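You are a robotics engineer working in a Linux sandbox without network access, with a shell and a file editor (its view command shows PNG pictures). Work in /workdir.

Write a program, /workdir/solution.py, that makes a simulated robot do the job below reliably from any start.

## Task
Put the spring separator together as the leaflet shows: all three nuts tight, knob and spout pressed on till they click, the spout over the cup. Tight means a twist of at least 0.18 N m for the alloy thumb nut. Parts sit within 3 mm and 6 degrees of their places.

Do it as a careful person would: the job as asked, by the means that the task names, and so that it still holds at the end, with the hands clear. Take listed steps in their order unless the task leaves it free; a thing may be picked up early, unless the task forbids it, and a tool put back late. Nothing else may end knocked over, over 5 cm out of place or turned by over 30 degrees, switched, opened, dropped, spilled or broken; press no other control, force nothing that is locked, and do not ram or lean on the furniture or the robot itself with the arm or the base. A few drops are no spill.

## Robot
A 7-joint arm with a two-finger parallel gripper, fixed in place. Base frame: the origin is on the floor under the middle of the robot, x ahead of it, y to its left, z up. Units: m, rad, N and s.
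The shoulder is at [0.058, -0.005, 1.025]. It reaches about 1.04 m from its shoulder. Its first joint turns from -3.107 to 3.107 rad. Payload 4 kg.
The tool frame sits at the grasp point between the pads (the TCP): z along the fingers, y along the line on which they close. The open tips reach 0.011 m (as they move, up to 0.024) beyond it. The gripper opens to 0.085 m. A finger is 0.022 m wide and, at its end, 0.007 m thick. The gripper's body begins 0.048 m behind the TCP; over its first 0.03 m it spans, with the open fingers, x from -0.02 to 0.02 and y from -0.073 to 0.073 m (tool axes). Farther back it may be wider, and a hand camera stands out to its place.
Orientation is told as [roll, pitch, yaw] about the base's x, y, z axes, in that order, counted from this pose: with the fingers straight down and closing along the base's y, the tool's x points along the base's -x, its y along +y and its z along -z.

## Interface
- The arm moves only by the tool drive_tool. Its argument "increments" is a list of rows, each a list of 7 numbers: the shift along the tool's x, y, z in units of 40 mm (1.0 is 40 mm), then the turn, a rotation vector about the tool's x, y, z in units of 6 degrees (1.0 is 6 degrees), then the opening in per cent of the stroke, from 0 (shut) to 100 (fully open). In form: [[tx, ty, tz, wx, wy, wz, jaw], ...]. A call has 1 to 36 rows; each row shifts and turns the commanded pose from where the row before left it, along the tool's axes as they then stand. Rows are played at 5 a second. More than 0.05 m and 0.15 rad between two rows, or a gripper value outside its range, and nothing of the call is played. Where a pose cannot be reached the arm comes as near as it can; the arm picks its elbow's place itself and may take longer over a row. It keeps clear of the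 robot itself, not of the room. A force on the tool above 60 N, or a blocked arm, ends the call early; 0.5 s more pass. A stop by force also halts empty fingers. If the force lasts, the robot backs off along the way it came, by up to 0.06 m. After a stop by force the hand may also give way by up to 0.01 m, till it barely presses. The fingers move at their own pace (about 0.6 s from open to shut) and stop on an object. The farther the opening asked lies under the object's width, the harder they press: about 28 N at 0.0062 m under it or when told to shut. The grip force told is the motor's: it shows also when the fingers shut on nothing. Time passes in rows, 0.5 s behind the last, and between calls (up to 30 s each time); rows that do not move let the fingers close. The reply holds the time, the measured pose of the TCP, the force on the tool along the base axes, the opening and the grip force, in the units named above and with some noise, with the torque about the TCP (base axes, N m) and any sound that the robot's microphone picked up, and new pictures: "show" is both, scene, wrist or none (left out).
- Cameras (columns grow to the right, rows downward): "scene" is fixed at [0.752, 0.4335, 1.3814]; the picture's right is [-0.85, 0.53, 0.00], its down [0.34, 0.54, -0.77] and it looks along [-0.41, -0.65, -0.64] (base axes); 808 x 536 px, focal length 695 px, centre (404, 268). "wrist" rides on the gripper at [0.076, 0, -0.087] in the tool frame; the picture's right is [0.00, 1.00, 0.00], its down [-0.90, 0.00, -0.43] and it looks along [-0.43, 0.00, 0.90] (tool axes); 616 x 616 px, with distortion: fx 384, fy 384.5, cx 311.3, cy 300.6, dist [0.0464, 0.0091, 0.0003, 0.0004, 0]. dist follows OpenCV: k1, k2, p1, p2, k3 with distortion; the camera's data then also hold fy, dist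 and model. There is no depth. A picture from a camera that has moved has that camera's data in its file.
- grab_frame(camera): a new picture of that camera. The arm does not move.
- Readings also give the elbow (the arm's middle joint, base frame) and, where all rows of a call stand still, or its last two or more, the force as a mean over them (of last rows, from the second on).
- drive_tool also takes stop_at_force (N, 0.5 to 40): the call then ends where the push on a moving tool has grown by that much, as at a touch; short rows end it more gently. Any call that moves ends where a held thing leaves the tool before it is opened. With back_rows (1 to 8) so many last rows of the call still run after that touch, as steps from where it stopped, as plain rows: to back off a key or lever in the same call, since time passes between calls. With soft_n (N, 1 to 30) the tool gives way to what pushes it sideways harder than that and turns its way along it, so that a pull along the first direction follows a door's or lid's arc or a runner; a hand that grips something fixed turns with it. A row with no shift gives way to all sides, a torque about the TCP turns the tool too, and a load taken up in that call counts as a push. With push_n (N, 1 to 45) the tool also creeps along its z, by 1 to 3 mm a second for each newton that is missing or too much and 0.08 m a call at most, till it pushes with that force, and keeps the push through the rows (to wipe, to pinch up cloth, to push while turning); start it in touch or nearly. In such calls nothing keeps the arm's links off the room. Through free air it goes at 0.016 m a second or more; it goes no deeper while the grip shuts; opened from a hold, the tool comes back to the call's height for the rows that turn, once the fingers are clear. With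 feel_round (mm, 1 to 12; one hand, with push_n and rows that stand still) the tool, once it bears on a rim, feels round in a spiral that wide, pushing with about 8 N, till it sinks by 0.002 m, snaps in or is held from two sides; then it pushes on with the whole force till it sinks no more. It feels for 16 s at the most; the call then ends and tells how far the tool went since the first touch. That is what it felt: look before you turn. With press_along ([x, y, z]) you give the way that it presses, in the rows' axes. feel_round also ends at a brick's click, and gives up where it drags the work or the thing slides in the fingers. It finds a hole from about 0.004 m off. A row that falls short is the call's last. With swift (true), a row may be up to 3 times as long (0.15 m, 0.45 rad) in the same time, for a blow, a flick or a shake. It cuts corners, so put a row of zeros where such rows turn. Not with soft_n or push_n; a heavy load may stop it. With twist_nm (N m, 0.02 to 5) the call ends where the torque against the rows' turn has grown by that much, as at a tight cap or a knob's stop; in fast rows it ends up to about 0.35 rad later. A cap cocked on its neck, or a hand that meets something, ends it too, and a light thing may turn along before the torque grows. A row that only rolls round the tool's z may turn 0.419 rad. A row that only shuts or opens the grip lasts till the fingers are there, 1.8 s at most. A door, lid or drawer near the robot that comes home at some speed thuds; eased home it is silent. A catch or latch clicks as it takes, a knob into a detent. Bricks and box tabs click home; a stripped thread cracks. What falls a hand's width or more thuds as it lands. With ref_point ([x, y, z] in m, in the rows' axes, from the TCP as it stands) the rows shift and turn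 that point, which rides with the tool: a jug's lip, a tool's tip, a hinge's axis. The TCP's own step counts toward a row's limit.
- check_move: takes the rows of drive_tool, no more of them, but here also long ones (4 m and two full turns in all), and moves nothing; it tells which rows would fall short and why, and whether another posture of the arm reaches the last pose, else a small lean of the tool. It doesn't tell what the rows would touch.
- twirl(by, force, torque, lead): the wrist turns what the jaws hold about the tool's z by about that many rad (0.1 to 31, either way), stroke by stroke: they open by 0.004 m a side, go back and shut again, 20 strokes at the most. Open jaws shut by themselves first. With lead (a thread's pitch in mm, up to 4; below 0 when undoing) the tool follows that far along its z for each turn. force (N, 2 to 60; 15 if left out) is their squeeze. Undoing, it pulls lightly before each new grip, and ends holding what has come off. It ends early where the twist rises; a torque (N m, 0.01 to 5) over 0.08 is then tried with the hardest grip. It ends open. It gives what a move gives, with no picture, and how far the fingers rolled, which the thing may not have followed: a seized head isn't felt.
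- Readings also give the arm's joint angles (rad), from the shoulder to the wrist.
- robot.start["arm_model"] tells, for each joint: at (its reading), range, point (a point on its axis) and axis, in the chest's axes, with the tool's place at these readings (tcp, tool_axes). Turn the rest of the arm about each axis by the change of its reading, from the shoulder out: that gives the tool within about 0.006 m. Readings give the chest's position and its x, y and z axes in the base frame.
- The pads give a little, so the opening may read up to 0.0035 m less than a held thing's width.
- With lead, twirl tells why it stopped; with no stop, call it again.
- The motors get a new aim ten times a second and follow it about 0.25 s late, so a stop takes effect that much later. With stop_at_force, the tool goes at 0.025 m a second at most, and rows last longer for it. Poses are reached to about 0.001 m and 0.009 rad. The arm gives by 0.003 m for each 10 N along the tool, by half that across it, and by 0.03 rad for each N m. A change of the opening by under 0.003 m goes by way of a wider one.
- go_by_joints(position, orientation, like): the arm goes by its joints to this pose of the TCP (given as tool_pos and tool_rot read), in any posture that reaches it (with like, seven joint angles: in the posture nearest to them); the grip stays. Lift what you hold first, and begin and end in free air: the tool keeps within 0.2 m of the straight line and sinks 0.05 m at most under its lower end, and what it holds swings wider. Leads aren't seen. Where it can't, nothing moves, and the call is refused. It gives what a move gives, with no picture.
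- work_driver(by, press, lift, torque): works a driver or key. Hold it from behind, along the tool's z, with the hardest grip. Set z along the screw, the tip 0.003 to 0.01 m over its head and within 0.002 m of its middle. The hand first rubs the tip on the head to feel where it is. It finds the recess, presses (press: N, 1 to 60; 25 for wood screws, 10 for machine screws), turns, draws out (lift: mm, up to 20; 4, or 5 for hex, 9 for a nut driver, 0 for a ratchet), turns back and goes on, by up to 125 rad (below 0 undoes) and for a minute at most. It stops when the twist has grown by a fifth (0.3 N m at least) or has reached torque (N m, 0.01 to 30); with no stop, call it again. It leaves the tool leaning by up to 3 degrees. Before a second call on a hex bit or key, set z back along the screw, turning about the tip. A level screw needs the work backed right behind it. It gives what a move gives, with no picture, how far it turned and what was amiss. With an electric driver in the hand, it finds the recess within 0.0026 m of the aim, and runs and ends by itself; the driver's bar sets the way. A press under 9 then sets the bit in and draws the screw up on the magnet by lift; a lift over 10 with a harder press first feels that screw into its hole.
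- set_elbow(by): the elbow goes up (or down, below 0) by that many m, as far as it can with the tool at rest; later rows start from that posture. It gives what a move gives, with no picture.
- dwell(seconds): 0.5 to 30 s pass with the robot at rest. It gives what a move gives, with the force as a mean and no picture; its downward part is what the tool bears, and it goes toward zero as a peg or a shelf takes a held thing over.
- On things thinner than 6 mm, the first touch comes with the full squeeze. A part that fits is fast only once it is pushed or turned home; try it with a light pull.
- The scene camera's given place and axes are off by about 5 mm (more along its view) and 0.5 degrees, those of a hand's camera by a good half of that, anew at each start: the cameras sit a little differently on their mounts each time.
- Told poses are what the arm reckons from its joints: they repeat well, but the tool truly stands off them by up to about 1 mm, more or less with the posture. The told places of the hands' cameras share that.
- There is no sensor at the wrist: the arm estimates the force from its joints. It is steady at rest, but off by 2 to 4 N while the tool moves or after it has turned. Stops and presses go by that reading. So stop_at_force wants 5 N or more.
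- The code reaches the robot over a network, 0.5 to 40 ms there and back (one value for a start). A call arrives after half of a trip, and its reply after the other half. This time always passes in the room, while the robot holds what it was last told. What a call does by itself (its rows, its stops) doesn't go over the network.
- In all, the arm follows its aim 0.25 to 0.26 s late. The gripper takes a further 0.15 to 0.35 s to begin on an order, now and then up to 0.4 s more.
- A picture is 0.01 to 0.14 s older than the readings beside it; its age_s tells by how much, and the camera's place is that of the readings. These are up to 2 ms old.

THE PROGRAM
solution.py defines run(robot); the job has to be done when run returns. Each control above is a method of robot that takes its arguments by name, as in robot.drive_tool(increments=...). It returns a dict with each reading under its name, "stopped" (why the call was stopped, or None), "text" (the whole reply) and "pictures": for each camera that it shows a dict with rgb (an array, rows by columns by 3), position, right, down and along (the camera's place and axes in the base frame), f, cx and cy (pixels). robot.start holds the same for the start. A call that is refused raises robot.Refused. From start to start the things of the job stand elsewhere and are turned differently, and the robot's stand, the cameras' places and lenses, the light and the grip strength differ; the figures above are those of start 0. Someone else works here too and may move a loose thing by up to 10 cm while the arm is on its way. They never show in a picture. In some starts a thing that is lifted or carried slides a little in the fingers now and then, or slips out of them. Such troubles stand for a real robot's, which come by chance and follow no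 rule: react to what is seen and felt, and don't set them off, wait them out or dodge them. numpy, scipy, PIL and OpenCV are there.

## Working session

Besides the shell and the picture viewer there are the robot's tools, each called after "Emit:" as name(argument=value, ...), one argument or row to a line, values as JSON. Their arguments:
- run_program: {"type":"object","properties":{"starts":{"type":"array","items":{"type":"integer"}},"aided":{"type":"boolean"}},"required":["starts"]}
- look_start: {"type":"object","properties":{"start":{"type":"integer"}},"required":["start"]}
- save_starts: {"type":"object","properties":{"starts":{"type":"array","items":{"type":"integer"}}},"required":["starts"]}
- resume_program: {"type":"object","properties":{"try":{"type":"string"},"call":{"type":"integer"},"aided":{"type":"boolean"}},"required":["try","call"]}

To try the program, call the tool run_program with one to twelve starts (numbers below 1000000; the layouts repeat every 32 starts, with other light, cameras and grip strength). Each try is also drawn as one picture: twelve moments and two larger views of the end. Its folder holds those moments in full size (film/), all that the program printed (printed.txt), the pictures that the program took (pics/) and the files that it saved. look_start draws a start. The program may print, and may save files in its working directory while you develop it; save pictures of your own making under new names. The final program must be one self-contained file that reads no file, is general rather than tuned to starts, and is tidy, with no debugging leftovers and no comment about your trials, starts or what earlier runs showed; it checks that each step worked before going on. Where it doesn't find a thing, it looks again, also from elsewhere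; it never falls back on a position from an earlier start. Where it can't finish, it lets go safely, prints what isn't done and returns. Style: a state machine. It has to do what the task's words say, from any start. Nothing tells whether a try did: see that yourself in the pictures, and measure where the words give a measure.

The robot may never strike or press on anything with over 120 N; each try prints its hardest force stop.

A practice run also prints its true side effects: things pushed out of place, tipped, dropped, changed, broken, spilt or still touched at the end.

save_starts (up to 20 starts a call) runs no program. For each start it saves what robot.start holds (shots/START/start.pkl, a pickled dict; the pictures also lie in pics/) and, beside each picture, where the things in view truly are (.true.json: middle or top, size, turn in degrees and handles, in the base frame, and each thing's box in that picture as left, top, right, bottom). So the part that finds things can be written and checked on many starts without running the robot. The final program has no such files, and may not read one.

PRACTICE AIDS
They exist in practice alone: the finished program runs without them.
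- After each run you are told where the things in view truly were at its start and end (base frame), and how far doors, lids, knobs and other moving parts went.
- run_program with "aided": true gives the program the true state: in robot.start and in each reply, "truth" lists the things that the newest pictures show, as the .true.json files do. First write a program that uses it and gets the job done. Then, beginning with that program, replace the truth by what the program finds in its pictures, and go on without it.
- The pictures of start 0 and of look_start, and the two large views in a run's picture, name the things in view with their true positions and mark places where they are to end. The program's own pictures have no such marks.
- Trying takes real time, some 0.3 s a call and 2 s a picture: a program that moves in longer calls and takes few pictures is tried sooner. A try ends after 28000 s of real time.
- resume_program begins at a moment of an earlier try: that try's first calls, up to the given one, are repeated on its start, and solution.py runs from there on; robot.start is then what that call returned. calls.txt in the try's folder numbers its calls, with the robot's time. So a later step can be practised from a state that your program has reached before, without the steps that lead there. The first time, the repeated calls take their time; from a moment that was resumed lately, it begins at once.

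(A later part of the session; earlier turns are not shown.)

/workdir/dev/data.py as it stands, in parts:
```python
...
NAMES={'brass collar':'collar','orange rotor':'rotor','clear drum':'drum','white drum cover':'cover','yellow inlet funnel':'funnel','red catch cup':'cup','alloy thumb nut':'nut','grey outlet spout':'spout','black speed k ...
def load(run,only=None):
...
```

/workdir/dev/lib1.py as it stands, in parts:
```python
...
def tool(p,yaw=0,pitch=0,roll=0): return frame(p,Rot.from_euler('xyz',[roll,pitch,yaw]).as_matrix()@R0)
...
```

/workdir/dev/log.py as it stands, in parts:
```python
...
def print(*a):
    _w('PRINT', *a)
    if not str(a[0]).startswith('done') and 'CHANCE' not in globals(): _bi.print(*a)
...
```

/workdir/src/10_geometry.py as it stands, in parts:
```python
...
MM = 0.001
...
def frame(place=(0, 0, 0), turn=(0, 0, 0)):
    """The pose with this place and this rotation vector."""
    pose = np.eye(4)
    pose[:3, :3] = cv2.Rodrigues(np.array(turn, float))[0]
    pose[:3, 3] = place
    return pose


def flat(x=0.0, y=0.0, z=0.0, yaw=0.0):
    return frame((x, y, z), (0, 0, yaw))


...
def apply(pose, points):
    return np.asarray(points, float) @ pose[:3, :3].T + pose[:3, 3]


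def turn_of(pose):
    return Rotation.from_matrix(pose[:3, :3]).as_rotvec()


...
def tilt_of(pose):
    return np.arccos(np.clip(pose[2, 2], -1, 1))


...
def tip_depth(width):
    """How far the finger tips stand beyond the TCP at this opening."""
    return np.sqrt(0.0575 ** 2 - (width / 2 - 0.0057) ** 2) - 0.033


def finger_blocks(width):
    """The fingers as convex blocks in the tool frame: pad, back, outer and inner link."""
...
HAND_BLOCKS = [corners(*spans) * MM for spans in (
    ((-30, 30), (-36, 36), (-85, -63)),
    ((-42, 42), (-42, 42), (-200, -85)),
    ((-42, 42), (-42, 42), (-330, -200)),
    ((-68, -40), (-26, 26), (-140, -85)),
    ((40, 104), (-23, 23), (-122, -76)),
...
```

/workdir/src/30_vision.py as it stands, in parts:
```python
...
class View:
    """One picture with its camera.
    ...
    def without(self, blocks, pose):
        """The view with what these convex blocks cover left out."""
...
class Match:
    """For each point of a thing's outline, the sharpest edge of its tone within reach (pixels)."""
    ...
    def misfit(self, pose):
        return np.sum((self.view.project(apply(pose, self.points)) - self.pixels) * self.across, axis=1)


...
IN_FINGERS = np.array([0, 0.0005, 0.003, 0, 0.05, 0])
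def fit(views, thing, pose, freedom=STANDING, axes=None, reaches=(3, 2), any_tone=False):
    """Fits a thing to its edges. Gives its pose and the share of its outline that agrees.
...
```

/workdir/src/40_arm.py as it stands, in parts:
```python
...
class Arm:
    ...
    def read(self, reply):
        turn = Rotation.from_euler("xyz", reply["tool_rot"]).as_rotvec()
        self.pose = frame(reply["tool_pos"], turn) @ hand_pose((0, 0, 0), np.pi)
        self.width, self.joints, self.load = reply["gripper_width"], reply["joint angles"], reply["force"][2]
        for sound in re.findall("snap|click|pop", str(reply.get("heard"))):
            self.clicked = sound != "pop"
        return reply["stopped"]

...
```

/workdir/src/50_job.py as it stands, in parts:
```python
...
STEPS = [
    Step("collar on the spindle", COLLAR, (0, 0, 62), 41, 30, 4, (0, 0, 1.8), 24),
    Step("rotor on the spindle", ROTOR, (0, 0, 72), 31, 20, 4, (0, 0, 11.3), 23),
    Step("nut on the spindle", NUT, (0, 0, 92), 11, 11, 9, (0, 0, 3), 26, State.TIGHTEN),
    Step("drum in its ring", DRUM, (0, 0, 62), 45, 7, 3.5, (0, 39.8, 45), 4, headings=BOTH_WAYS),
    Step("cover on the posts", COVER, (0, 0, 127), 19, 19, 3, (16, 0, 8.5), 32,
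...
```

```bash
cd /workdir/dev && cat > t22.py <<'EOF'
exec(open('data.py').read())
from multiprocessing import Pool
CZ={'collar':(0,0,5),'rotor':(0,0,10),'nut':(0,0,7.5),'drum':(0,0,32.5),'cover':(0,0,12),'cup':(0,0,31),'knob':(0,0,9),'spout':(-35.5,0,34.5),'funnel':(0,0,31)}
TH={s.thing.name:s.thing for s in STEPS}
def view_of(c):
    run,i,f,l,t=c
    return View(dict(l['pic'],rgb=cv2.imread(f)[...,::-1]),l['tool']@l['mount'],l['tint']).without(finger_blocks(l['width'])+HAND_BLOCKS[:1],l['tool'])
def one(c):
    run,i,f,l,t=c; name=NAMES[t['name']]; thing=TH[name]; view=view_of(c); tool=l['tool']; P=tool@l['held']
    pinch=tool@flat(z=tip_depth(l['width'])-0.005)
    err=lambda p: (np.array(t['centre'])-apply(p,np.array(CZ[name])*MM))@tool[:3,:3]*1000
    def n(p):
        m=Match(view,thing,p,2,True); return int(np.sum(np.abs(m.misfit(p))<1.2)),int(m.visible)
    p0,q0=fit([view],thing,P,IN_FINGERS/10,pinch,(2,2),any_tone=True)
    r=dict(run=run,i=i,name=name,tag=l['tag'],q0=q0,n0=n(p0),e=err(P),dt=t['tilt']-np.degrees(tilt_of(P)),fits=[])
    if q0<0.8 or norm(r['e'])>2:
        for z in (0,0.003,0.006,0.009):
            for tilt in (-0.2,-0.1,0,0.1,0.2):
                p,q=fit([view],thing,pinch@frame((0,0,z),(0,tilt,0))@inv(pinch)@P,IN_FINGERS,pinch,(5,3,2),any_tone=True)
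                ch=inv(pinch)@p@inv(P)@pinch
                r['fits'].append(dict(q=q,n=n(p),e=err(p),shift=ch[:3,3]*1000,deg=np.degrees(turn_of(ch)[1])))
    return r
if __name__=='__main__':
    C=pickle.load(open('held.pkl','rb'))
    with Pool(2) as p: R=p.map(one,C,8)
    pickle.dump(R,open('held_r.pkl','wb'))
EOF
time OMP_NUM_THREADS=1 python t22.py; cat > t23.py <<'EOF'
import pickle,numpy as np
np.set_printoptions(precision=1,suppress=True,linewidth=200)
R=pickle.load(open('held_r.pkl','rb'))
for name in dict.fromkeys(r['name'] for r in R):
    rs=[r for r in R if r['name']==name]; ok=[r for r in rs if np.linalg.norm(r['e'])<2 and abs(r['dt'])<2]
    print(name,len(rs),'still',len(ok),'q0 pct',np.percentile([r['q0'] for r in ok],[0,5,25,50])*100,'bias',np.median([r['e'] for r in ok],axis=0))
    for r in rs:
        if not r['fits']: continue
        b=max(r['fits'],key=lambda f:f['q']); take=r['q0']<0.8 and b['q']>max(r['q0']+0.2,0.7); moved=not any(r is o for o in ok)
        if take or moved: print('   ',r['run'].replace('_start','/'),r['i'],r['tag'][:3],'TAKE' if take else '    ','true',r['e'],round(r['dt']),'q0 %.2f'%r['q0'],r['n0'],'best %.2f'%b['q'],b['n'],b['shift'][1:],round(b['deg']),'err',b['e'])
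EOF
python t23.py
```

```text
collar 57 still 56 q0 pct [ 75.7  94.7 100.  100. ] bias [ 0.1  0.  -0. ]
    012/22 12 car TAKE true [0.6 0.4 0.5] 0 q0 0.76 (27, 36) best 1.00 (35, 35) [-0.   0.3] -8 err [1.4 0.4 0.3]
rotor 58 still 51 q0 pct [59.7 78.5 82.2 85.1] bias [-0.  -0.  -0.1]
    012/29 17 car      true [ 1.9 -0.7  0.1] 0 q0 0.82 (55, 67) best 0.82 (55, 67) [ 0.  -0.4] 0 err [ 1.9 -0.7  0.5]
    013/26 15 car TAKE true [-0.2  0.2  3.6] 1 q0 0.43 (35, 67) best 0.84 (57, 68) [0.1 3.1] 1 err [-0.   0.2  0.5]
    014/26 15 car TAKE true [-0.3 -0.1  3.1] 1 q0 0.40 (27, 67) best 0.84 (57, 68) [0.2 3.6] 1 err [ 0.1 -0.2 -0.5]
    014/34 18 car TAKE true [0.6 0.  2.9] 0 q0 0.36 (22, 67) best 0.90 (61, 68) [-0.3  2.8] -1 err [0.7 0.3 0.1]
    021/5 15 car TAKE true [ 0.6  0.1 -0.4] 0 q0 0.60 (45, 67) best 0.90 (60, 67) [0.2 0.4] -1 err [-0.  -0.1 -0.8]
    022/67 15 car TAKE true [-0.7  0.4  3.7] 0 q0 0.33 (20, 67) best 0.90 (60, 68) [-0.2  4.3] 0 err [-0.6  0.6 -0.6]
    022/94 29 car TAKE true [-0.3  0.5  2.4] 1 q0 0.60 (50, 68) best 0.84 (58, 68) [-0.  3.] 1 err [ 0.1  0.5 -0.7]
    022/97 23 car TAKE true [0.4 0.3 6.4] 0 q0 0.18 (14, 67) best 0.87 (59, 68) [0.1 5.7] -1 err [-0.   0.2  0.7]
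nut 400 still 347 q0 pct [ 6.8 79.5 93.2 95.6] bias [ 0.1 -0.1 -0.3]
    012/26 25 car TAKE true [ 0.2 -0.1 -1.8] 0 q0 0.07 (3, 44) best 0.91 (39, 44) [ 0.2 -2.2] 1 err [ 0.4 -0.3  0.4]
    012/29 42 car TAKE true [ 0.8  0.5 -1.4] 2 q0 0.40 (40, 43) best 1.00 (43, 43) [ 0.1 -2.3] -1 err [0.8 0.4 0.9]
    013/12 36 car TAKE true [-1.  -0.5 -0. ] 1 q0 0.19 (39, 44) best 1.00 (44, 44) [ 0.1 -1.8] 1 err [-0.9 -0.6  1.8]
    013/12 37 ins TAKE true [-1.6 -0.2 -2. ] 0 q0 0.11 (5, 44) best 1.00 (43, 44) [ 0.2 -4.2] 2 err [-1.7 -0.4  2.2]
    013/12 38 ins      true [-2.1 -0.2  2.3] -1 q0 1.00 (44, 44) best 1.00 (44, 44) [-0.  0.] 0 err [-2.1 -0.2  2.3]
    013/12 39 ins      true [-2.4 -0.7  2. ] -2 q0 0.98 (43, 44) best 0.98 (43, 44) [-0.  -0.1] 0 err [-2.4 -0.6  2.1]
    013/12 40 ins      true [-2.  -0.4  1.8] -2 q0 1.00 (44, 44) best 1.00 (44, 44) [-0.  -0.2] 0 err [-2.  -0.4  2. ]
    013/12 45 ins TAKE true [ 0.1  0.3 -4. ] 0 q0 0.12 (4, 43) best 0.98 (41, 42) [ 0.1 -4.3] 0 err [-0.1  0.2  0.3]
    013/12 53 ins      true [-0.3 -0.1 -3.7] 1 q0 0.09 (4, 44) best 0.50 (21, 44) [ 0.2 -0.3] 12 err [-0.5 -0.3 -3.4]
    013/12 54 ins      true [-0.7  0.  -7.5] 0 q0 0.25 (8, 44) best 0.45 (19, 44) [-0.7  7.4] 14 err [ -1.1   0.7 -15. ]
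    013/12 55 ins      true [-0.5 -0.1 -7.4] 0 q0 0.14 (6, 43) best 0.57 (23, 46) [1.3 9.7] 11 err [ -4.   -1.4 -17.1]
    013/12 56 ins      true [-0.4  0.  -7.4] 1 q0 0.09 (5, 43) best 0.48 (19, 44) [-0.6  6.5] 14 err [ -1.4   0.6 -13.9]
    013/12 60 car TAKE true [ 0.3 -0.1 -2.9] 0 q0 0.11 (5, 44) best 0.95 (42, 44) [ 0.2 -2.5] -1 err [ 0.3 -0.2 -0.4]
    013/26 52 car TAKE true [-0.6 -0.1 -3.2] 1 q0 0.07 (2, 43) best 0.95 (41, 43) [ 0.  -3.4] 0 err [-0.7 -0.2  0.2]
    013/26 56 ins TAKE true [ 0.1  0.3 -3.1] 3 q0 0.31 (17, 42) best 0.98 (41, 42) [-0.  -3.2] -4 err [-0.   0.3  0.1]
    013/26 60 car TAKE true [ 0.  -0.7  5.6] 3 q0 0.07 (3, 45) best 1.00 (46, 46) [0.3 4.8] 2 err [-0.3 -0.9  0.8]
    013/26 63 ins TAKE true [-0.8  0.4 -1.3] 3 q0 0.67 (44, 45) best 0.98 (44, 45) [-0.2 -2.4] -2 err [-0.7  0.5  1.1]
    013/26 70 ins TAKE true [ 0.2  0.  -1.6] 2 q0 0.67 (42, 43) best 0.95 (42, 44) [-0.  -2.1] -2 err [0.2 0.1 0.5]
    013/26 76 car TAKE true [ 0.7 -0.3 -3.2] 0 q0 0.09 (4, 43) best 0.98 (42, 43) [ 0.1 -3.8] 0 err [ 0.6 -0.3  0.6]
    013/30 37 ins TAKE true [-0.5 -0.2 -1.7] 0 q0 0.16 (12, 43) best 1.00 (43, 43) [ 0.2 -2.4] -1 err [-0.3 -0.5  0.6]
    013/30 46 ins TAKE true [ 0.6  0.4 -1.7] 1 q0 0.80 (41, 44) best 1.00 (44, 44) [ 0.4 -1.7] 0 err [0.6 0.  0. ]
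    013/30 55 ins TAKE true [ 0.1  0.  -1.9] 1 q0 0.43 (39, 44) best 1.00 (44, 44) [ 0.2 -1.9] 1 err [ 0.1 -0.2 -0. ]
    013/30 63 ins TAKE true [ 0.4  0.  -2.4] 1 q0 0.32 (39, 44) best 1.00 (44, 44) [ 0.3 -2. ] 0 err [ 0.5 -0.2 -0.4]
    013/33 19 car TAKE true [-0.1 -0.  -1.1] 0 q0 0.32 (21, 44) best 0.93 (41, 44) [-0.2 -1.8] 1 err [-0.1  0.1  0.7]
    013/37 38 ins TAKE true [-0.8 -0.1 -1.1] 2 q0 0.58 (27, 43) best 1.00 (43, 44) [ 0.1 -2.1] -3 err [-0.7 -0.2  1. ]
    013/37 40 ins TAKE true [ 0.4 -0.7 -1.5] -1 q0 0.14 (15, 43) best 0.98 (42, 44) [ 0.  -1.9] 1 err [ 0.4 -0.8  0.3]
    013/39 38 ins TAKE true [-0.   0.  -1.5] 2 q0 0.30 (16, 45) best 0.98 (43, 44) [-0.2 -2. ] -1 err [-0.   0.2  0.5]
    013/42 22 car TAKE true [ 0.1  0.  -2.5] 0 q0 0.16 (6, 43) best 0.98 (43, 43) [-0.1 -3.1] 0 err [0.1 0.1 0.6]
    013/42 62 car TAKE true [ 0.3  0.4 -3.6] 0 q0 0.16 (6, 43) best 0.98 (41, 42) [-0.  -3.8] -1 err [0.1 0.4 0.2]
    013/44 19 car TAKE true [-1.9 -0.1 -1.5] 0 q0 0.48 (33, 44) best 0.98 (43, 44) [ 0.4 -2.1] 1 err [-1.9 -0.5  0.6]
    013/44 41 car TAKE true [-2.2  0.4 -0.3] 0 q0 0.35 (12, 43) best 0.95 (42, 44) [ 0.3 -2.6] 1 err [-2.2  0.1  2.3]
    013/44 42 ins      true [-2.3 -0.   1.7] 1 q0 0.95 (42, 44) best 0.95 (42, 44) [ 0.  -0.1] 0 err [-2.3 -0.   1.7]
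    013/44 43 ins TAKE true [-2.3 -0.1  0.3] 0 q0 0.28 (16, 43) best 0.95 (41, 43) [ 0. -2.] 1 err [-2.2 -0.1  2.3]
    013/44 44 ins      true [-2.5  0.5  1.2] -1 q0 0.98 (43, 43) best 1.00 (42, 43) [ 0.1 -0.5] 0 err [-2.5  0.5  1.7]
    013/44 45 ins      true [-1.9  0.1  2.2] -2 q0 1.00 (43, 43) best 1.00 (43, 43) [ 0.1 -0.5] 0 err [-1.9 -0.   2.7]
    013/44 50 ins      true [-2.   0.6 -3.1] 0 q0 0.30 (10, 44) best 0.59 (36, 44) [ 0.2 -3.7] 1 err [-2.2  0.4  0.6]
    013/44 51 ins      true [-1.   0.1 -3.1] 0 q0 0.23 (10, 44) best 0.64 (25, 44) [ 0.2 -3.3] 4 err [-1.2 -0.1  0.3]
    013/44 52 ins      true [-2.   0.5 -3. ] 0 q0 0.27 (11, 44) best 0.52 (21, 44) [ 0.4 -0.1] 11 err [-2.   0.1 -2.9]
    013/44 53 ins      true [-1.   0.4 -4. ] 0 q0 0.25 (10, 44) best 0.41 (17, 46) [-1.1  6.8] -10 err [ -1.1   1.5 -10.9]
    013/44 58 ins      true [-1.8  0.3 -3.8] 0 q0 0.24 (11, 45) best 0.59 (27, 49) [-0.2 11.1] -5 err [  0.    0.4 -14.9]
    013/44 59 ins      true [-0.9  0.4 -4.5] -1 q0 0.22 (9, 44) best 0.61 (27, 46) [-0.7  6.4] -2 err [ -2.3   1.1 -10.9]
    013/44 60 ins      true [-1.9  0.5 -4.2] 0 q0 0.20 (9, 45) best 0.56 (27, 48) [0.1 9.6] -22 err [ -0.    0.4 -13.8]
    013/44 61 ins      true [-1.8  0.4 -3.9] 0 q0 0.22 (8, 45) best 0.48 (22, 44) [ 0.3 -1. ] 10 err [-1.9  0.1 -2.9]
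    014/26 51 car TAKE true [-0.4 -0.  -1.9] 0 q0 0.12 (6, 43) best 0.95 (41, 43) [ 0.  -2.3] 0 err [-0.4 -0.1  0.4]
    014/44 23 car TAKE true [-1.6  0.5 -0. ] 0 q0 0.28 (13, 44) best 0.93 (41, 44) [ 0.3 -2.1] 1 err [-1.6  0.2  2.1]
    014/44 43 car TAKE true [-0.9  0.3 -1.1] 1 q0 0.28 (25, 43) best 0.95 (42, 44) [ 0.3 -1.9] 0 err [-0.9 -0.   0.8]
    016/21 27 car TAKE true [ 0.  -0.1 -0.8] 1 q0 0.73 (41, 44) best 0.93 (41, 44) [-0.1 -0.8] 0 err [0.5 0.  0. ]
    019/1 136 car TAKE true [ 2.3 -0.4 -0.3] 1 q0 0.22 (10, 46) best 0.96 (43, 46) [0.3 1.8] -2 err [ 2.5 -0.7 -2. ]
    019/1 137 ins      true [ 2.4 -0.7 -1.7] 1 q0 0.93 (42, 45) best 0.96 (42, 45) [-0.1  0.2] -2 err [ 2.6 -0.6 -1.8]
    019/21 55 car TAKE true [0.2 0.2 2.6] 2 q0 0.09 (4, 43) best 1.00 (44, 44) [-0.   2.1] -2 err [0.2 0.2 0.5]
    020/11 52 car TAKE true [-0.6 -0.1 -1. ] 0 q0 0.25 (38, 44) best 1.00 (44, 44) [-0.1 -1.7] 1 err [-0.6 -0.   0.7]
    020/21 27 car TAKE true [ 1.1  0.2 -3.5] 0 q0 0.07 (4, 43) best 0.95 (41, 43) [ 0.3 -4.3] 0 err [ 0.9 -0.1  0.8]
    020/8 167 car TAKE true [ 0.2  0.3 -2.4] 0 q0 0.23 (8, 43) best 0.95 (41, 43) [-0. -2.] -1 err [ 0.4  0.4 -0.4]
    021/0 55 car TAKE true [-0.7  0.1 -2.8] 1 q0 0.20 (6, 44) best 0.95 (42, 44) [-0.  -3.4] 0 err [-0.8  0.1  0.7]
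    022/67 19 car      true [ 0.2  0.7 -4.5] 0 q0 0.14 (4, 43) best 0.65 (27, 43) [-0.1 -3.6] 4 err [ 0.   0.8 -0.9]
    022/67 31 car TAKE true [ 0.6  0.9 -2. ] 1 q0 0.34 (33, 44) best 0.98 (42, 44) [-0.1 -2. ] 0 err [0.7 0.9 0. ]
    022/82 37 car      true [ 1.   0.4 -4.8] 0 q0 0.35 (14, 43) best 0.55 (22, 42) [-0.3 -1.5] -17 err [ 1.1  0.7 -3.3]
    022/97 43 car TAKE true [ 0.4  0.2 -2.6] 0 q0 0.27 (13, 44) best 1.00 (44, 44) [ 0.1 -2.6] 0 err [ 0.4  0.1 -0. ]
drum 73 still 61 q0 pct [26.9 41.5 64.7 71.6] bias [ 0.1 -0.   0.1]
    012/4 30 car      true [-2.9 -1.6 -1.8] 1 q0 0.21 (12, 63) best 0.50 (32, 64) [ 0.3 -0.9] -3 err [-1.9 -1.9 -0.7]
    014/26 25 ins      true [-0.7  0.2  3.3] 0 q0 0.45 (31, 67) best 0.62 (44, 66) [-0.9  2.4] 1 err [-1.1  1.1  0.9]
    014/26 26 ins      true [-0.7  0.3  3.5] -1 q0 0.36 (27, 67) best 0.58 (39, 66) [-0.9  2.3] 0 err [-0.9  1.2  1.2]
    014/26 27 ins      true [-0.9 -0.6  3.5] -1 q0 0.34 (23, 67) best 0.58 (37, 67) [-0.5  2.9] 1 err [-1.1 -0.1  0.6]
    014/26 28 ins      true [-1.  -0.4  2.3] 0 q0 0.31 (21, 66) best 0.64 (42, 67) [-0.8  1.2] -1 err [-0.5  0.4  1. ]
    014/44 35 car      true [-3.1  0.3 -0. ] 0 q0 0.28 (18, 67) best 0.52 (31, 65) [-1.6 -2.8] 0 err [-3.2  1.8  2.8]
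    019/4 19 car      true [-3.2 -1.3 -1.8] 1 q0 0.26 (16, 65) best 0.49 (32, 67) [-1.3 -3.3] -4 err [-1.9 -0.   1.8]
    019/8 31 car      true [-2.4  0.8 -0.1] 0 q0 0.48 (31, 67) best 0.60 (39, 67) [-0.2 -0.3] -2 err [-1.7  1.   0.2]
    020/8 42 car TAKE true [-0.1  0.4  3.5] 0 q0 0.16 (12, 67) best 0.94 (63, 67) [-0.4  3.3] 0 err [-0.1  0.8  0.3]
    021/7 67 car      true [ 2.2 -0.3  0.3] 0 q0 0.64 (45, 66) best 0.59 (41, 65) [0.5 0.3] 1 err [ 1.9 -0.8 -0. ]
    022/79 23 car      true [-2.1  0.  -0.7] 0 q0 0.21 (13, 66) best 0.44 (31, 68) [-0.7 -2.3] 0 err [-2.   0.7  1.7]
    022/97 31 car TAKE true [-0.2  0.2  3.8] 1 q0 0.26 (19, 68) best 0.87 (59, 68) [-0.   3.3] 0 err [-0.   0.2  0.5]
cover 89 still 81 q0 pct [44.  54.8 76.6 86.3] bias [ 0.1 -0.1 -0.1]
    013/26 41 ins      true [ 0.4 -0.1 -1. ] 3 q0 0.56 (77, 132) best 0.73 (100, 132) [ 0.5 -0.2] 3 err [ 0.7 -0.6  0. ]
    014/26 47 car TAKE true [ 0.3 -0.3  0.8] 4 q0 0.54 (72, 132) best 0.77 (105, 132) [ 0.1 -0.2] -4 err [ 0.1 -0.3 -0.1]
    014/34 42 car      true [ 0.8 -0.2  1.3] 4 q0 0.67 (95, 123) best 0.86 (105, 123) [-0.  -0.1] 4 err [ 0.7 -0.2  0.3]
    020/17 60 ins TAKE true [ 1.1  0.7 -0.1] 2 q0 0.47 (65, 123) best 0.71 (87, 124) [0.2 0.3] -2 err [0.5 0.5 0.3]
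    021/0 63 car      true [-0.   0.2  1.4] 3 q0 0.52 (67, 132) best 0.58 (76, 132) [0.2 0.3] -4 err [-0.   0.   0.1]
    021/10 28 ins TAKE true [ 0.5 -0.2 -0.6] 2 q0 0.60 (87, 124) best 0.81 (100, 124) [-0.1 -0.2] -2 err [ 0.2 -0.2  0.2]
    022/64 30 car      true [ 0.3 -0.1  1. ] 5 q0 0.52 (68, 132) best 0.66 (86, 132) [0.3 0.2] -4 err [ 0.5 -0.4 -0.3]
    022/64 31 ins      true [-0.3 -0.2  1.2] 3 q0 0.50 (67, 132) best 0.62 (82, 132) [0.5 0.1] -3 err [-0.2 -0.7  0.3]
cup 54 still 45 q0 pct [40.5 57.9 81.4 88.1] bias [ 0.6 -0.1  0.2]
    012/1 47 car TAKE true [ 0.2 -0.6 -1. ] 0 q0 0.61 (25, 41) best 0.88 (35, 40) [-0.1 -0.6] 2 err [-0.4 -0.5 -0.4]
    012/29 47 car      true [ 1.2  1.9 -0.1] 0 q0 0.93 (39, 42) best 0.93 (39, 42) [-0.  -0.6] 2 err [0.6 1.9 0.5]
    014/13 52 car TAKE true [0.  0.2 0.3] 0 q0 0.62 (26, 42) best 0.86 (36, 42) [-0.  -0.5] 2 err [-0.6  0.2  0.8]
    018/1 22 car TAKE true [-0.4 -0.7  1.5] 0 q0 0.57 (24, 42) best 0.88 (37, 43) [-0.2  1.4] 1 err [-0.7 -0.5  0.1]
    019/1 22 car      true [ 0.3  0.2 -5.4] 1 q0 0.33 (14, 40) best 0.63 (27, 41) [-0.4 -4.3] 2 err [-0.7  0.6 -1.1]
    019/14 22 car TAKE true [ 0.  -0.4  2.5] 1 q0 0.48 (20, 43) best 0.98 (43, 44) [0.3 2.5] 0 err [ 1.1 -0.8 -0. ]
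    020/17 22 car TAKE true [-0.3  0.6  1.6] 0 q0 0.44 (17, 41) best 0.86 (36, 42) [0.2 1.5] 1 err [-0.7  0.4  0.2]
    020/19 22 car TAKE true [ 0.5 -0.   2.2] 0 q0 0.38 (16, 42) best 0.93 (38, 41) [0.  0.9] 2 err [-0.3 -0.1  1.3]
    021/13 22 car TAKE true [-0.2  0.   2.2] 0 q0 0.61 (32, 41) best 0.88 (37, 42) [0.1 1.1] 1 err [-0.7 -0.1  1.1]
    021/16 97 car TAKE true [-0.1 -0.1  1.9] 0 q0 0.40 (17, 42) best 0.90 (38, 42) [-0.2  0.8] 2 err [-1.   0.1  1.1]
    021/24 68 car TAKE true [-0.1  0.7  2.4] 0 q0 0.41 (17, 41) best 0.95 (41, 43) [0.  1.9] 1 err [-0.2  0.6  0.5]
    022/64 46 car TAKE true [ 0.8 -0.9 -3.7] 1 q0 0.40 (17, 42) best 0.71 (30, 42) [ 0.  -2.6] -4 err [ 2.4 -0.9 -0.9]
    022/64 47 ins      true [ 2.4 -0.2 -1.2] 4 q0 0.74 (31, 42) best 0.93 (37, 40) [ 0.2 -1. ] 5 err [ 0.7 -0.4 -0.3]
    022/67 40 car TAKE true [0.2 0.4 0.5] 0 q0 0.77 (33, 43) best 1.00 (43, 43) [0.  0.6] -24 err [10.1  0.4  5.5]
    022/67 41 ins      true [10.   0.5  4.9] 25 q0 0.98 (42, 43) best 0.98 (42, 43) [0. 0.] 1 err [9.7 0.5 4.6]
    022/67 70 car TAKE true [0.  0.5 0.5] 1 q0 0.67 (28, 42) best 0.88 (37, 42) [ 0.  -0.6] 3 err [-1.   0.5  1.1]
    022/85 45 car TAKE true [0.3 0.1 0.1] 1 q0 0.62 (26, 42) best 0.90 (37, 42) [-0.  -0.5] 2 err [-0.3  0.1  0.6]
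knob 50 still 47 q0 pct [ 88.6  92.1  97.1 100. ] bias [0.1 0.  0. ]
    020/8 37 car      true [-0.4  0.1 -0.1] 6 q0 0.77 (27, 36) best 0.71 (25, 35) [ 0.4 -1.2] 6 err [-1.1 -0.3  1.2]
spout 45 still 38 q0 pct [34.3 53.9 64.5 69. ] bias [-0.3 -0.1 -0.5]
    012/1 57 car      true [ 0.  -0.1 -0.9] 3 q0 0.74 (33, 43) best 0.79 (33, 42) [-0.1  1.4] 0 err [-0.2 -0.  -2.1]
    012/30 57 car      true [ 0.  -2.7 -1.3] 7 q0 0.35 (15, 41) best 0.52 (20, 45) [1.3 7.6] 11 err [ -1.2  -4.  -14.5]
    019/14 60 car TAKE true [ 1.1  0.8 -0.8] 1 q0 0.59 (25, 43) best 0.80 (33, 41) [0.6 0.9] -3 err [-0.   0.2 -0.4]
    020/8 66 car TAKE true [-1.9 -1.1  0.3] 1 q0 0.50 (17, 34) best 0.71 (21, 36) [0.2 7.3] 14 err [-2.3 -1.3 -6.5]
    020/8 67 ins      true [-1.9 -1.  -6. ] 1 q0 0.78 (28, 36) best 0.78 (28, 36) [0.1 0. ] -1 err [-1.8 -1.1 -6.1]
    020/8 68 ins      true [-1.7 -1.6 -6.6] 1 q0 0.78 (26, 36) best 0.78 (29, 36) [0.2 0.6] 0 err [-1.7 -1.8 -7.2]
    020/8 69 ins TAKE true [-2.5 -1.8 -4.6] 5 q0 0.41 (15, 37) best 0.71 (27, 38) [0.1 1.4] -8 err [-1.3 -2.  -6.3]
    021/28 202 car      true [-0.9 -0.  -0.9] 3 q0 0.77 (30, 39) best 0.77 (29, 39) [-0.1 -0. ] -1 err [-0.6  0.  -0.8]
funnel 44 still 42 q0 pct [52.2 86.6 93.5 95.7] bias [ 0.2 -0.1 -0.1]
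    022/79 52 car TAKE true [ 1.   0.4 -1. ] 0 q0 0.52 (25, 46) best 0.93 (44, 46) [0.5 1.1] -2 err [ 1.4 -0.2 -2.1]
    022/79 53 ins      true [ 1.7 -0.4 -1.5] 2 q0 0.93 (43, 46) best 0.96 (43, 46) [-0. -0.] 0 err [ 1.7 -0.3 -1.5]
    022/79 54 ins      true [ 2.2 -0.4 -2. ] 5 q0 0.96 (46, 46) best 1.00 (46, 46) [-0.1 -0.5] 3 err [ 1.  -0.3 -1.5]
real	1m13.224s
user	2m9.819s
sys	0m4.800s
```

```bash
cd /workdir/dev && python - <<'EOF'
s=open('t22.py').read()
s=s.replace("for z in (0,0.003,0.006,0.009):","for z in (-0.006,-0.003,0,0.003,0.006,0.009):").replace("for tilt in (-0.2,-0.1,0,0.1,0.2):","for tilt in (-0.14,-0.07,0,0.07,0.14):").replace("@inv(pinch)@P,IN_FINGERS,","@inv(pinch)@P,np.array([0,0.0005,0.003,0,0.005,0]),")
open('t22.py','w').write(s)
s=open('t23.py').read()
s=s.replace("b=max(r['fits'],key=lambda f:f['q']); take=r['q0']<0.8 and b['q']>max(r['q0']+0.2,0.7)","m=lambda f:f['q']-abs(np.radians(f['deg']))*1.5; b=max(r['fits'],key=m); take=r['q0']<0.8 and m(b)>max(r['q0']+0.15,0.6)")
s=s.replace("if take or moved:","if (take or moved) and (not take or np.abs(b['e']).max()>1 or abs(b['deg'])>1.5):")
open('t23.py','w').write(s)
EOF
OMP_NUM_THREADS=1 python t22.py; python t23.py | cut -c1-150
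```

```text
collar 57 still 56 q0 pct [ 75.7  94.7 100.  100. ] bias [ 0.1  0.  -0. ]
rotor 58 still 51 q0 pct [59.7 78.5 82.2 85.1] bias [-0.  -0.  -0.1]
    012/29 17 car      true [ 1.9 -0.7  0.1] 0 q0 0.82 (55, 67) best 0.87 (58, 67) [0.  0.2] 0 err [ 2.3 -0.7 -0.1]
    021/5 15 car TAKE true [ 0.6  0.1 -0.4] 0 q0 0.60 (45, 67) best 0.87 (56, 67) [0.3 0.7] -1 err [ 0.2 -0.2 -1.1]
nut 400 still 347 q0 pct [ 6.8 79.5 93.2 95.6] bias [ 0.1 -0.1 -0.3]
    012/29 42 car TAKE true [ 0.8  0.5 -1.4] 2 q0 0.40 (40, 43) best 1.00 (43, 43) [ 0.1 -2.8] 0 err [0.4 0.4 1.4]
    013/12 36 car TAKE true [-1.  -0.5 -0. ] 1 q0 0.19 (39, 44) best 1.00 (44, 44) [ 0.1 -1.5] 0 err [-0.6 -0.6  1.5]
    013/12 37 ins TAKE true [-1.6 -0.2 -2. ] 0 q0 0.11 (5, 44) best 0.98 (43, 44) [ 0.1 -3.2] 1 err [-0.8 -0.4  1.2]
    013/12 38 ins      true [-2.1 -0.2  2.3] -1 q0 1.00 (44, 44) best 1.00 (44, 44) [-0.  0.] 0 err [-2.1 -0.1  2.3]
    013/12 39 ins      true [-2.4 -0.7  2. ] -2 q0 0.98 (43, 44) best 0.98 (43, 44) [-0.  -0.2] 0 err [-2.4 -0.6  2.2]
    013/12 40 ins      true [-2.  -0.4  1.8] -2 q0 1.00 (44, 44) best 1.00 (43, 43) [ 0.  -0.1] 0 err [-2.  -0.4  2. ]
    013/12 53 ins TAKE true [-0.3 -0.1 -3.7] 1 q0 0.09 (4, 44) best 1.00 (43, 43) [ 0.1 -5.3] 1 err [-0.7 -0.2  1.6]
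    013/26 56 ins TAKE true [ 0.1  0.3 -3.1] 3 q0 0.31 (17, 42) best 0.98 (41, 42) [-0.  -3.8] -3 err [-0.6  0.3  0.7]
    013/26 60 car TAKE true [ 0.  -0.7  5.6] 3 q0 0.07 (3, 45) best 1.00 (45, 46) [0.2 5.9] 2 err [ 0.5 -0.9 -0.3]
    013/26 63 ins TAKE true [-0.8  0.4 -1.3] 3 q0 0.67 (44, 45) best 0.98 (44, 45) [-0.2 -3. ] -2 err [-1.2  0.5  1.7]
    013/30 37 ins TAKE true [-0.5 -0.2 -1.7] 0 q0 0.16 (12, 43) best 1.00 (43, 43) [ 0.2 -2.9] 0 err [-0.7 -0.5  1.2]
    013/37 38 ins TAKE true [-0.8 -0.1 -1.1] 2 q0 0.58 (27, 43) best 0.98 (43, 44) [ 0.1 -2.8] -2 err [-1.3 -0.2  1.7]
    013/37 40 ins TAKE true [ 0.4 -0.7 -1.5] -1 q0 0.14 (15, 43) best 0.95 (42, 44) [ 0.1 -1. ] 1 err [ 1.1 -0.8 -0.5]
    013/44 19 car TAKE true [-1.9 -0.1 -1.5] 0 q0 0.48 (33, 44) best 0.98 (43, 44) [ 0.4 -1.6] 0 err [-1.5 -0.5  0.1]
    013/44 41 car TAKE true [-2.2  0.4 -0.3] 0 q0 0.35 (12, 43) best 0.95 (43, 44) [ 0.2 -1.7] 1 err [-1.4  0.1  1.4]
    013/44 42 ins      true [-2.3 -0.   1.7] 1 q0 0.95 (42, 44) best 0.95 (42, 44) [-0.   0.3] 0 err [-2.  -0.   1.4]
    013/44 43 ins TAKE true [-2.3 -0.1  0.3] 0 q0 0.28 (16, 43) best 0.95 (42, 44) [ 0.  -1.5] 1 err [-1.7 -0.1  1.8]
    013/44 44 ins      true [-2.5  0.5  1.2] -1 q0 0.98 (43, 43) best 1.00 (43, 43) [ 0.1 -0.4] 0 err [-2.5  0.4  1.6]
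    013/44 45 ins      true [-1.9  0.1  2.2] -2 q0 1.00 (43, 43) best 1.00 (43, 43) [ 0.1 -0.5] 0 err [-1.9 -0.   2.7]
    013/44 50 ins TAKE true [-2.   0.6 -3.1] 0 q0 0.30 (10, 44) best 0.95 (42, 44) [ 0.3 -4. ] 0 err [-2.   0.4  0.9]
    013/44 52 ins TAKE true [-2.   0.5 -3. ] 0 q0 0.27 (11, 44) best 0.95 (42, 44) [ 0.4 -4.3] 0 err [-1.7  0.1  1.3]
    013/44 58 ins TAKE true [-1.8  0.3 -3.8] 0 q0 0.24 (11, 45) best 1.00 (44, 44) [ 0.2 -3.5] -1 err [-1.   0.1 -0.3]
    013/44 60 ins TAKE true [-1.9  0.5 -4.2] 0 q0 0.20 (9, 45) best 0.98 (43, 44) [ 0.3 -5.3] 0 err [-1.9  0.2  1.1]
    013/44 61 ins TAKE true [-1.8  0.4 -3.9] 0 q0 0.22 (8, 45) best 1.00 (44, 44) [ 0.3 -4.9] 0 err [-1.4  0.1  1. ]
    014/44 23 car TAKE true [-1.6  0.5 -0. ] 0 q0 0.28 (13, 44) best 0.93 (42, 45) [ 0.3 -1.6] 1 err [-1.2  0.2  1.6]
    019/1 136 car TAKE true [ 2.3 -0.4 -0.3] 1 q0 0.22 (10, 46) best 0.96 (44, 46) [0.3 1.4] -1 err [ 2.1 -0.7 -1.6]
    019/1 137 ins      true [ 2.4 -0.7 -1.7] 1 q0 0.93 (42, 45) best 0.96 (43, 45) [-0.1  0.1] -2 err [ 2.5 -0.6 -1.7]
    019/21 55 car TAKE true [0.2 0.2 2.6] 2 q0 0.09 (4, 43) best 1.00 (44, 44) [-0.   1.7] -2 err [-0.1  0.2  0.9]
drum 73 still 61 q0 pct [26.9 41.5 64.7 71.6] bias [ 0.1 -0.   0.1]
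    012/4 30 car      true [-2.9 -1.6 -1.8] 1 q0 0.21 (12, 63) best 0.50 (32, 64) [ 0.3 -0.9] -3 err [-1.9 -1.9 -0.7]
    014/26 25 ins      true [-0.7  0.2  3.3] 0 q0 0.45 (31, 67) best 0.62 (43, 66) [-1.   2.4] 1 err [-1.1  1.2  0.9]
    014/26 26 ins      true [-0.7  0.3  3.5] -1 q0 0.36 (27, 67) best 0.58 (39, 66) [-0.9  2.2] 0 err [-0.9  1.2  1.2]
    014/26 27 ins      true [-0.9 -0.6  3.5] -1 q0 0.34 (23, 67) best 0.58 (37, 67) [-0.5  2.9] 1 err [-1.1 -0.1  0.6]
    014/26 28 ins      true [-1.  -0.4  2.3] 0 q0 0.31 (21, 66) best 0.63 (41, 67) [-0.9  1.2] -1 err [-0.6  0.5  1.1]
    014/44 35 car      true [-3.1  0.3 -0. ] 0 q0 0.28 (18, 67) best 0.52 (37, 68) [0.2 1.9] -2 err [-2.5  0.1 -1.8]
    019/4 19 car      true [-3.2 -1.3 -1.8] 1 q0 0.26 (16, 65) best 0.49 (31, 64) [ 0.6 -0.3] -2 err [-2.3 -1.8 -1.3]
    019/8 31 car      true [-2.4  0.8 -0.1] 0 q0 0.48 (31, 67) best 0.60 (40, 67) [-0.2 -0.3] -2 err [-1.7  1.   0.2]
    021/7 67 car      true [ 2.2 -0.3  0.3] 0 q0 0.64 (45, 66) best 0.68 (46, 66) [ 0.2 -0. ] 1 err [ 1.8 -0.5  0.3]
    022/79 23 car      true [-2.1  0.  -0.7] 0 q0 0.21 (13, 66) best 0.57 (37, 68) [-1.5 -3.3] 2 err [-2.9  1.5  2.6]
cover 89 still 81 q0 pct [44.  54.8 76.6 86.3] bias [ 0.1 -0.1 -0.1]
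    013/26 41 ins      true [ 0.4 -0.1 -1. ] 3 q0 0.56 (77, 132) best 0.73 (101, 132) [ 0.3 -0. ] 2 err [ 0.8 -0.4 -0.4]
    014/26 47 car      true [ 0.3 -0.3  0.8] 4 q0 0.54 (72, 132) best 0.74 (97, 132) [ 0.  -0.1] -4 err [ 0.3 -0.3 -0.1]
    014/34 42 car      true [ 0.8 -0.2  1.3] 4 q0 0.67 (95, 123) best 0.86 (107, 123) [ 0.  -0.1] 4 err [ 0.7 -0.2  0.3]
    021/0 63 car      true [-0.   0.2  1.4] 3 q0 0.52 (67, 132) best 0.59 (76, 132) [0.1 0.3] -3 err [0.1 0.2 0.3]
    022/64 30 car      true [ 0.3 -0.1  1. ] 5 q0 0.52 (68, 132) best 0.68 (90, 132) [0.3 0.1] -4 err [ 0.4 -0.4 -0.2]
    022/64 31 ins      true [-0.3 -0.2  1.2] 3 q0 0.50 (67, 132) best 0.63 (83, 132) [0.4 0.1] -3 err [-0.2 -0.6  0.3]
cup 54 still 45 q0 pct [40.5 57.9 81.4 88.1] bias [ 0.6 -0.1  0.2]
    012/29 47 car      true [ 1.2  1.9 -0.1] 0 q0 0.93 (39, 42) best 0.93 (39, 42) [-0.  -0.3] 1 err [1.  1.9 0.2]
    014/13 52 car TAKE true [0.  0.2 0.3] 0 q0 0.62 (26, 42) best 0.88 (36, 42) [-0.1 -0.5] 2 err [-0.6  0.2  0.8]
    019/14 22 car TAKE true [ 0.  -0.4  2.5] 1 q0 0.48 (20, 43) best 0.93 (37, 43) [-0.   1.1] 1 err [-0.5 -0.4  1.4]
    020/19 22 car TAKE true [ 0.5 -0.   2.2] 0 q0 0.38 (16, 42) best 0.93 (38, 41) [0.  0.9] 2 err [-0.3 -0.1  1.3]
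    021/13 22 car TAKE true [-0.2  0.   2.2] 0 q0 0.61 (32, 41) best 0.88 (37, 42) [0.1 1.1] 1 err [-0.7 -0.1  1.1]
    021/16 97 car TAKE true [-0.1 -0.1  1.9] 0 q0 0.40 (17, 42) best 0.90 (38, 42) [-0.2  0.9] 2 err [-0.8  0.1  1. ]
    021/24 68 car TAKE true [-0.1  0.7  2.4] 0 q0 0.41 (17, 41) best 0.93 (40, 43) [0.  1.7] 2 err [-0.4  0.6  0.6]
    022/64 46 car TAKE true [ 0.8 -0.9 -3.7] 1 q0 0.40 (17, 42) best 0.93 (37, 40) [ 0.2 -3.8] 1 err [ 0.5 -1.1  0.1]
    022/64 47 ins      true [ 2.4 -0.2 -1.2] 4 q0 0.74 (31, 42) best 0.93 (37, 40) [ 0.2 -1. ] 5 err [ 0.7 -0.4 -0.3]
    022/67 41 ins      true [10.   0.5  4.9] 25 q0 0.98 (42, 43) best 1.00 (43, 43) [ 0. -0.] 1 err [9.6 0.5 4.6]
    022/67 70 car TAKE true [0.  0.5 0.5] 1 q0 0.67 (28, 42) best 0.90 (36, 41) [ 0.1 -0.6] 2 err [-1.   0.4  1. ]
    022/85 45 car TAKE true [0.3 0.1 0.1] 1 q0 0.62 (26, 42) best 0.88 (37, 42) [ 0.  -0.5] 2 err [-0.3  0.1  0.6]
knob 50 still 47 q0 pct [ 88.6  92.1  97.1 100. ] bias [0.1 0.  0. ]
    020/8 37 car      true [-0.4  0.1 -0.1] 6 q0 0.77 (27, 36) best 0.75 (27, 36) [ 0.3 -0.9] 0 err [-0.5 -0.2  0.8]
spout 45 still 38 q0 pct [34.3 53.9 64.5 69. ] bias [-0.3 -0.1 -0.5]
    012/1 57 car      true [ 0.  -0.1 -0.9] 3 q0 0.74 (33, 43) best 0.79 (33, 43) [-0.   1.6] 0 err [-0.  -0.1 -2.7]
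    012/30 57 car      true [ 0.  -2.7 -1.3] 7 q0 0.35 (15, 41) best 0.58 (21, 45) [1.5 5.9] 6 err [ -0.3  -4.2 -10.4]
    019/14 60 car TAKE true [ 1.1  0.8 -0.8] 1 q0 0.59 (25, 43) best 0.79 (34, 43) [ 0.6 -1.5] 0 err [1.1 0.2 0.5]
    020/8 66 car      true [-1.9 -1.1  0.3] 1 q0 0.50 (17, 34) best 0.63 (20, 35) [-0.1 -2.2] 2 err [-2.  -1.   2.6]
    020/8 67 ins      true [-1.9 -1.  -6. ] 1 q0 0.78 (28, 36) best 0.78 (29, 36) [0.1 0.1] -1 err [-1.8 -1.1 -6.1]
    020/8 68 ins      true [-1.7 -1.6 -6.6] 1 q0 0.78 (26, 36) best 0.78 (30, 38) [0.2 0.9] 0 err [-1.7 -1.8 -7.5]
    020/8 69 ins TAKE true [-2.5 -1.8 -4.6] 5 q0 0.41 (15, 37) best 0.71 (29, 39) [0.3 3.4] -4 err [-1.9 -2.1 -8.2]
    021/28 202 car      true [-0.9 -0.  -0.9] 3 q0 0.77 (30, 39) best 0.78 (30, 39) [-0.1 -0.4] 0 err [-0.8  0.1 -0.5]
funnel 44 still 42 q0 pct [52.2 86.6 93.5 95.7] bias [ 0.2 -0.1 -0.1]
    022/79 52 car TAKE true [ 1.   0.4 -1. ] 0 q0 0.52 (25, 46) best 0.93 (43, 46) [0.5 1.2] -2 err [ 1.5 -0.2 -2.2]
    022/79 53 ins      true [ 1.7 -0.4 -1.5] 2 q0 0.93 (43, 46) best 0.93 (43, 46) [-0. -0.] 0 err [ 1.7 -0.3 -1.5]
    022/79 54 ins      true [ 2.2 -0.4 -2. ] 5 q0 0.96 (46, 46) best 1.00 (46, 46) [-0.1 -0.5] 3 err [ 1.  -0.3 -1.5]
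```

```bash
cd /workdir && grep -h "feel=" runs/0{14,15,16,19,20,21,22}_*/trace.txt | wc -l; for f in runs/0{14,15,16,19,20,21,22}_*/trace.txt; do awk -v f=$(echo $f | cut -d/ -f2) '/^==/{s=$2" "$3} /^[0-9]+ drive/{match($0,/ t [0-9.]+/); t=substr($0,RSTART+3,RLENGTH-3); if($0~/feel=/){match($0,/feel=[0-9]/); a=substr($0,RSTART,RLENGTH); i=index($0,"{"); print f,$1,s,a,"dt",t-pt,substr($0,i+38,150)}; pt=t}' $f; done | sed 's/_start/\//' | cut -c1-190
```

```text
31
014/26 95 insert nut feel=2 dt 17.3 : [0.0, 0.0, -0.0011]}
014/26 128 insert drum feel=2 dt 17.5 : [-0.0007, -0.0003, -0.0001]}
014/26 133 insert drum feel=3 dt 17.5 : [-0.0004, -0.001, 0.0001]}
014/26 138 insert drum feel=4 dt 17.5 : [0.0008, 0.0027, -0.0003]}
014/34 215 insert cover feel=2 dt 18.2 : [-0.0006, -0.0005, -0.0022]}
019/1 771 insert nut feel=2 dt 4.7 : [-0.002, -0.0017, -0.0073]}
019/11 314 insert cover feel=2 dt 3.4 : [-0.0005, -0.0006, -0.006]}
019/19 451 insert cover feel=2 dt 18.1 : [-0.0001, -0.0004, -0.0019]}
019/21 198 insert cover feel=2 dt 9.7 : [0.0006, -0.001, -0.0051]}
019/4 669 insert nut feel=2 dt 15.7 : [-0.0002, 0.0, -0.0012]}
019/8 163 insert cover feel=2 dt 18 : [0.0, -0.0004, -0.0005]}
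020/11 298 insert cover feel=2 dt 17.7 : [-0.0008, 0.0006, -0.005]}
020/11 352 insert nut feel=2 dt 17.9 : [0.0001, 0.0, -0.0007]}
020/17 254 insert cover feel=2 dt 17.9 : [-0.0006, -0.0003, -0.0013]}
020/19 201 insert cover feel=2 dt 17.8 : [-0.0003, -0.0015, -0.0013]}
020/8 290 insert spout feel=2 dt 7.2 : [-0.0014, -0.0016, -0.006]}
020/8 293 insert spout feel=3 dt 17.8 : [-0.0018, -0.0058, -0.0035]}
020/8 298 insert spout feel=4 dt 18.1 : [-0.0076, 0.0016, -0.0029]}
020/8 591 insert nut feel=2 dt 4.1 : [-0.0024, -0.002, -0.0064]}
020/8 594 insert nut feel=3 dt 5.7 : [0.0032, 0.0008, -0.0069]}
020/8 621 insert nut feel=2 dt 2.6 : [-0.0007, -0.0003, -0.0059]}
021/0 293 insert cover feel=2 dt 18 : [-0.0007, -0.0003, -0.0014]}
021/10 142 insert cover feel=2 dt 18 : [-0.0008, -0.0004, -0.0016]}
022/64 163 insert cover feel=2 dt 3.1 : [-0.0005, 0.001, -0.0058]}
022/64 284 insert cup feel=2 dt 18.1 : [-0.0003, -0.0008, -0.001]}
022/67 245 insert cup feel=2 dt 17.3 : [-0.0006, -0.0009, -0.0009]}
022/67 395 insert spout feel=2 dt 5.4 : [-0.0002, -0.0002, -0.0112], 'heard': 'snap'}
022/73 155 insert cover feel=2 dt 18 : [-0.001, 0.0008, -0.0004]}
022/79 330 insert funnel feel=2 dt 17.2 : [0.0001, -0.0004, -0.0004]}
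022/79 416 insert funnel feel=2 dt 18.2 : [-0.001, 0.0001, -0.0001]}
022/85 161 insert cover feel=2 dt 17.4 : [-0.0006, -0.0002, -0.0022]}
```

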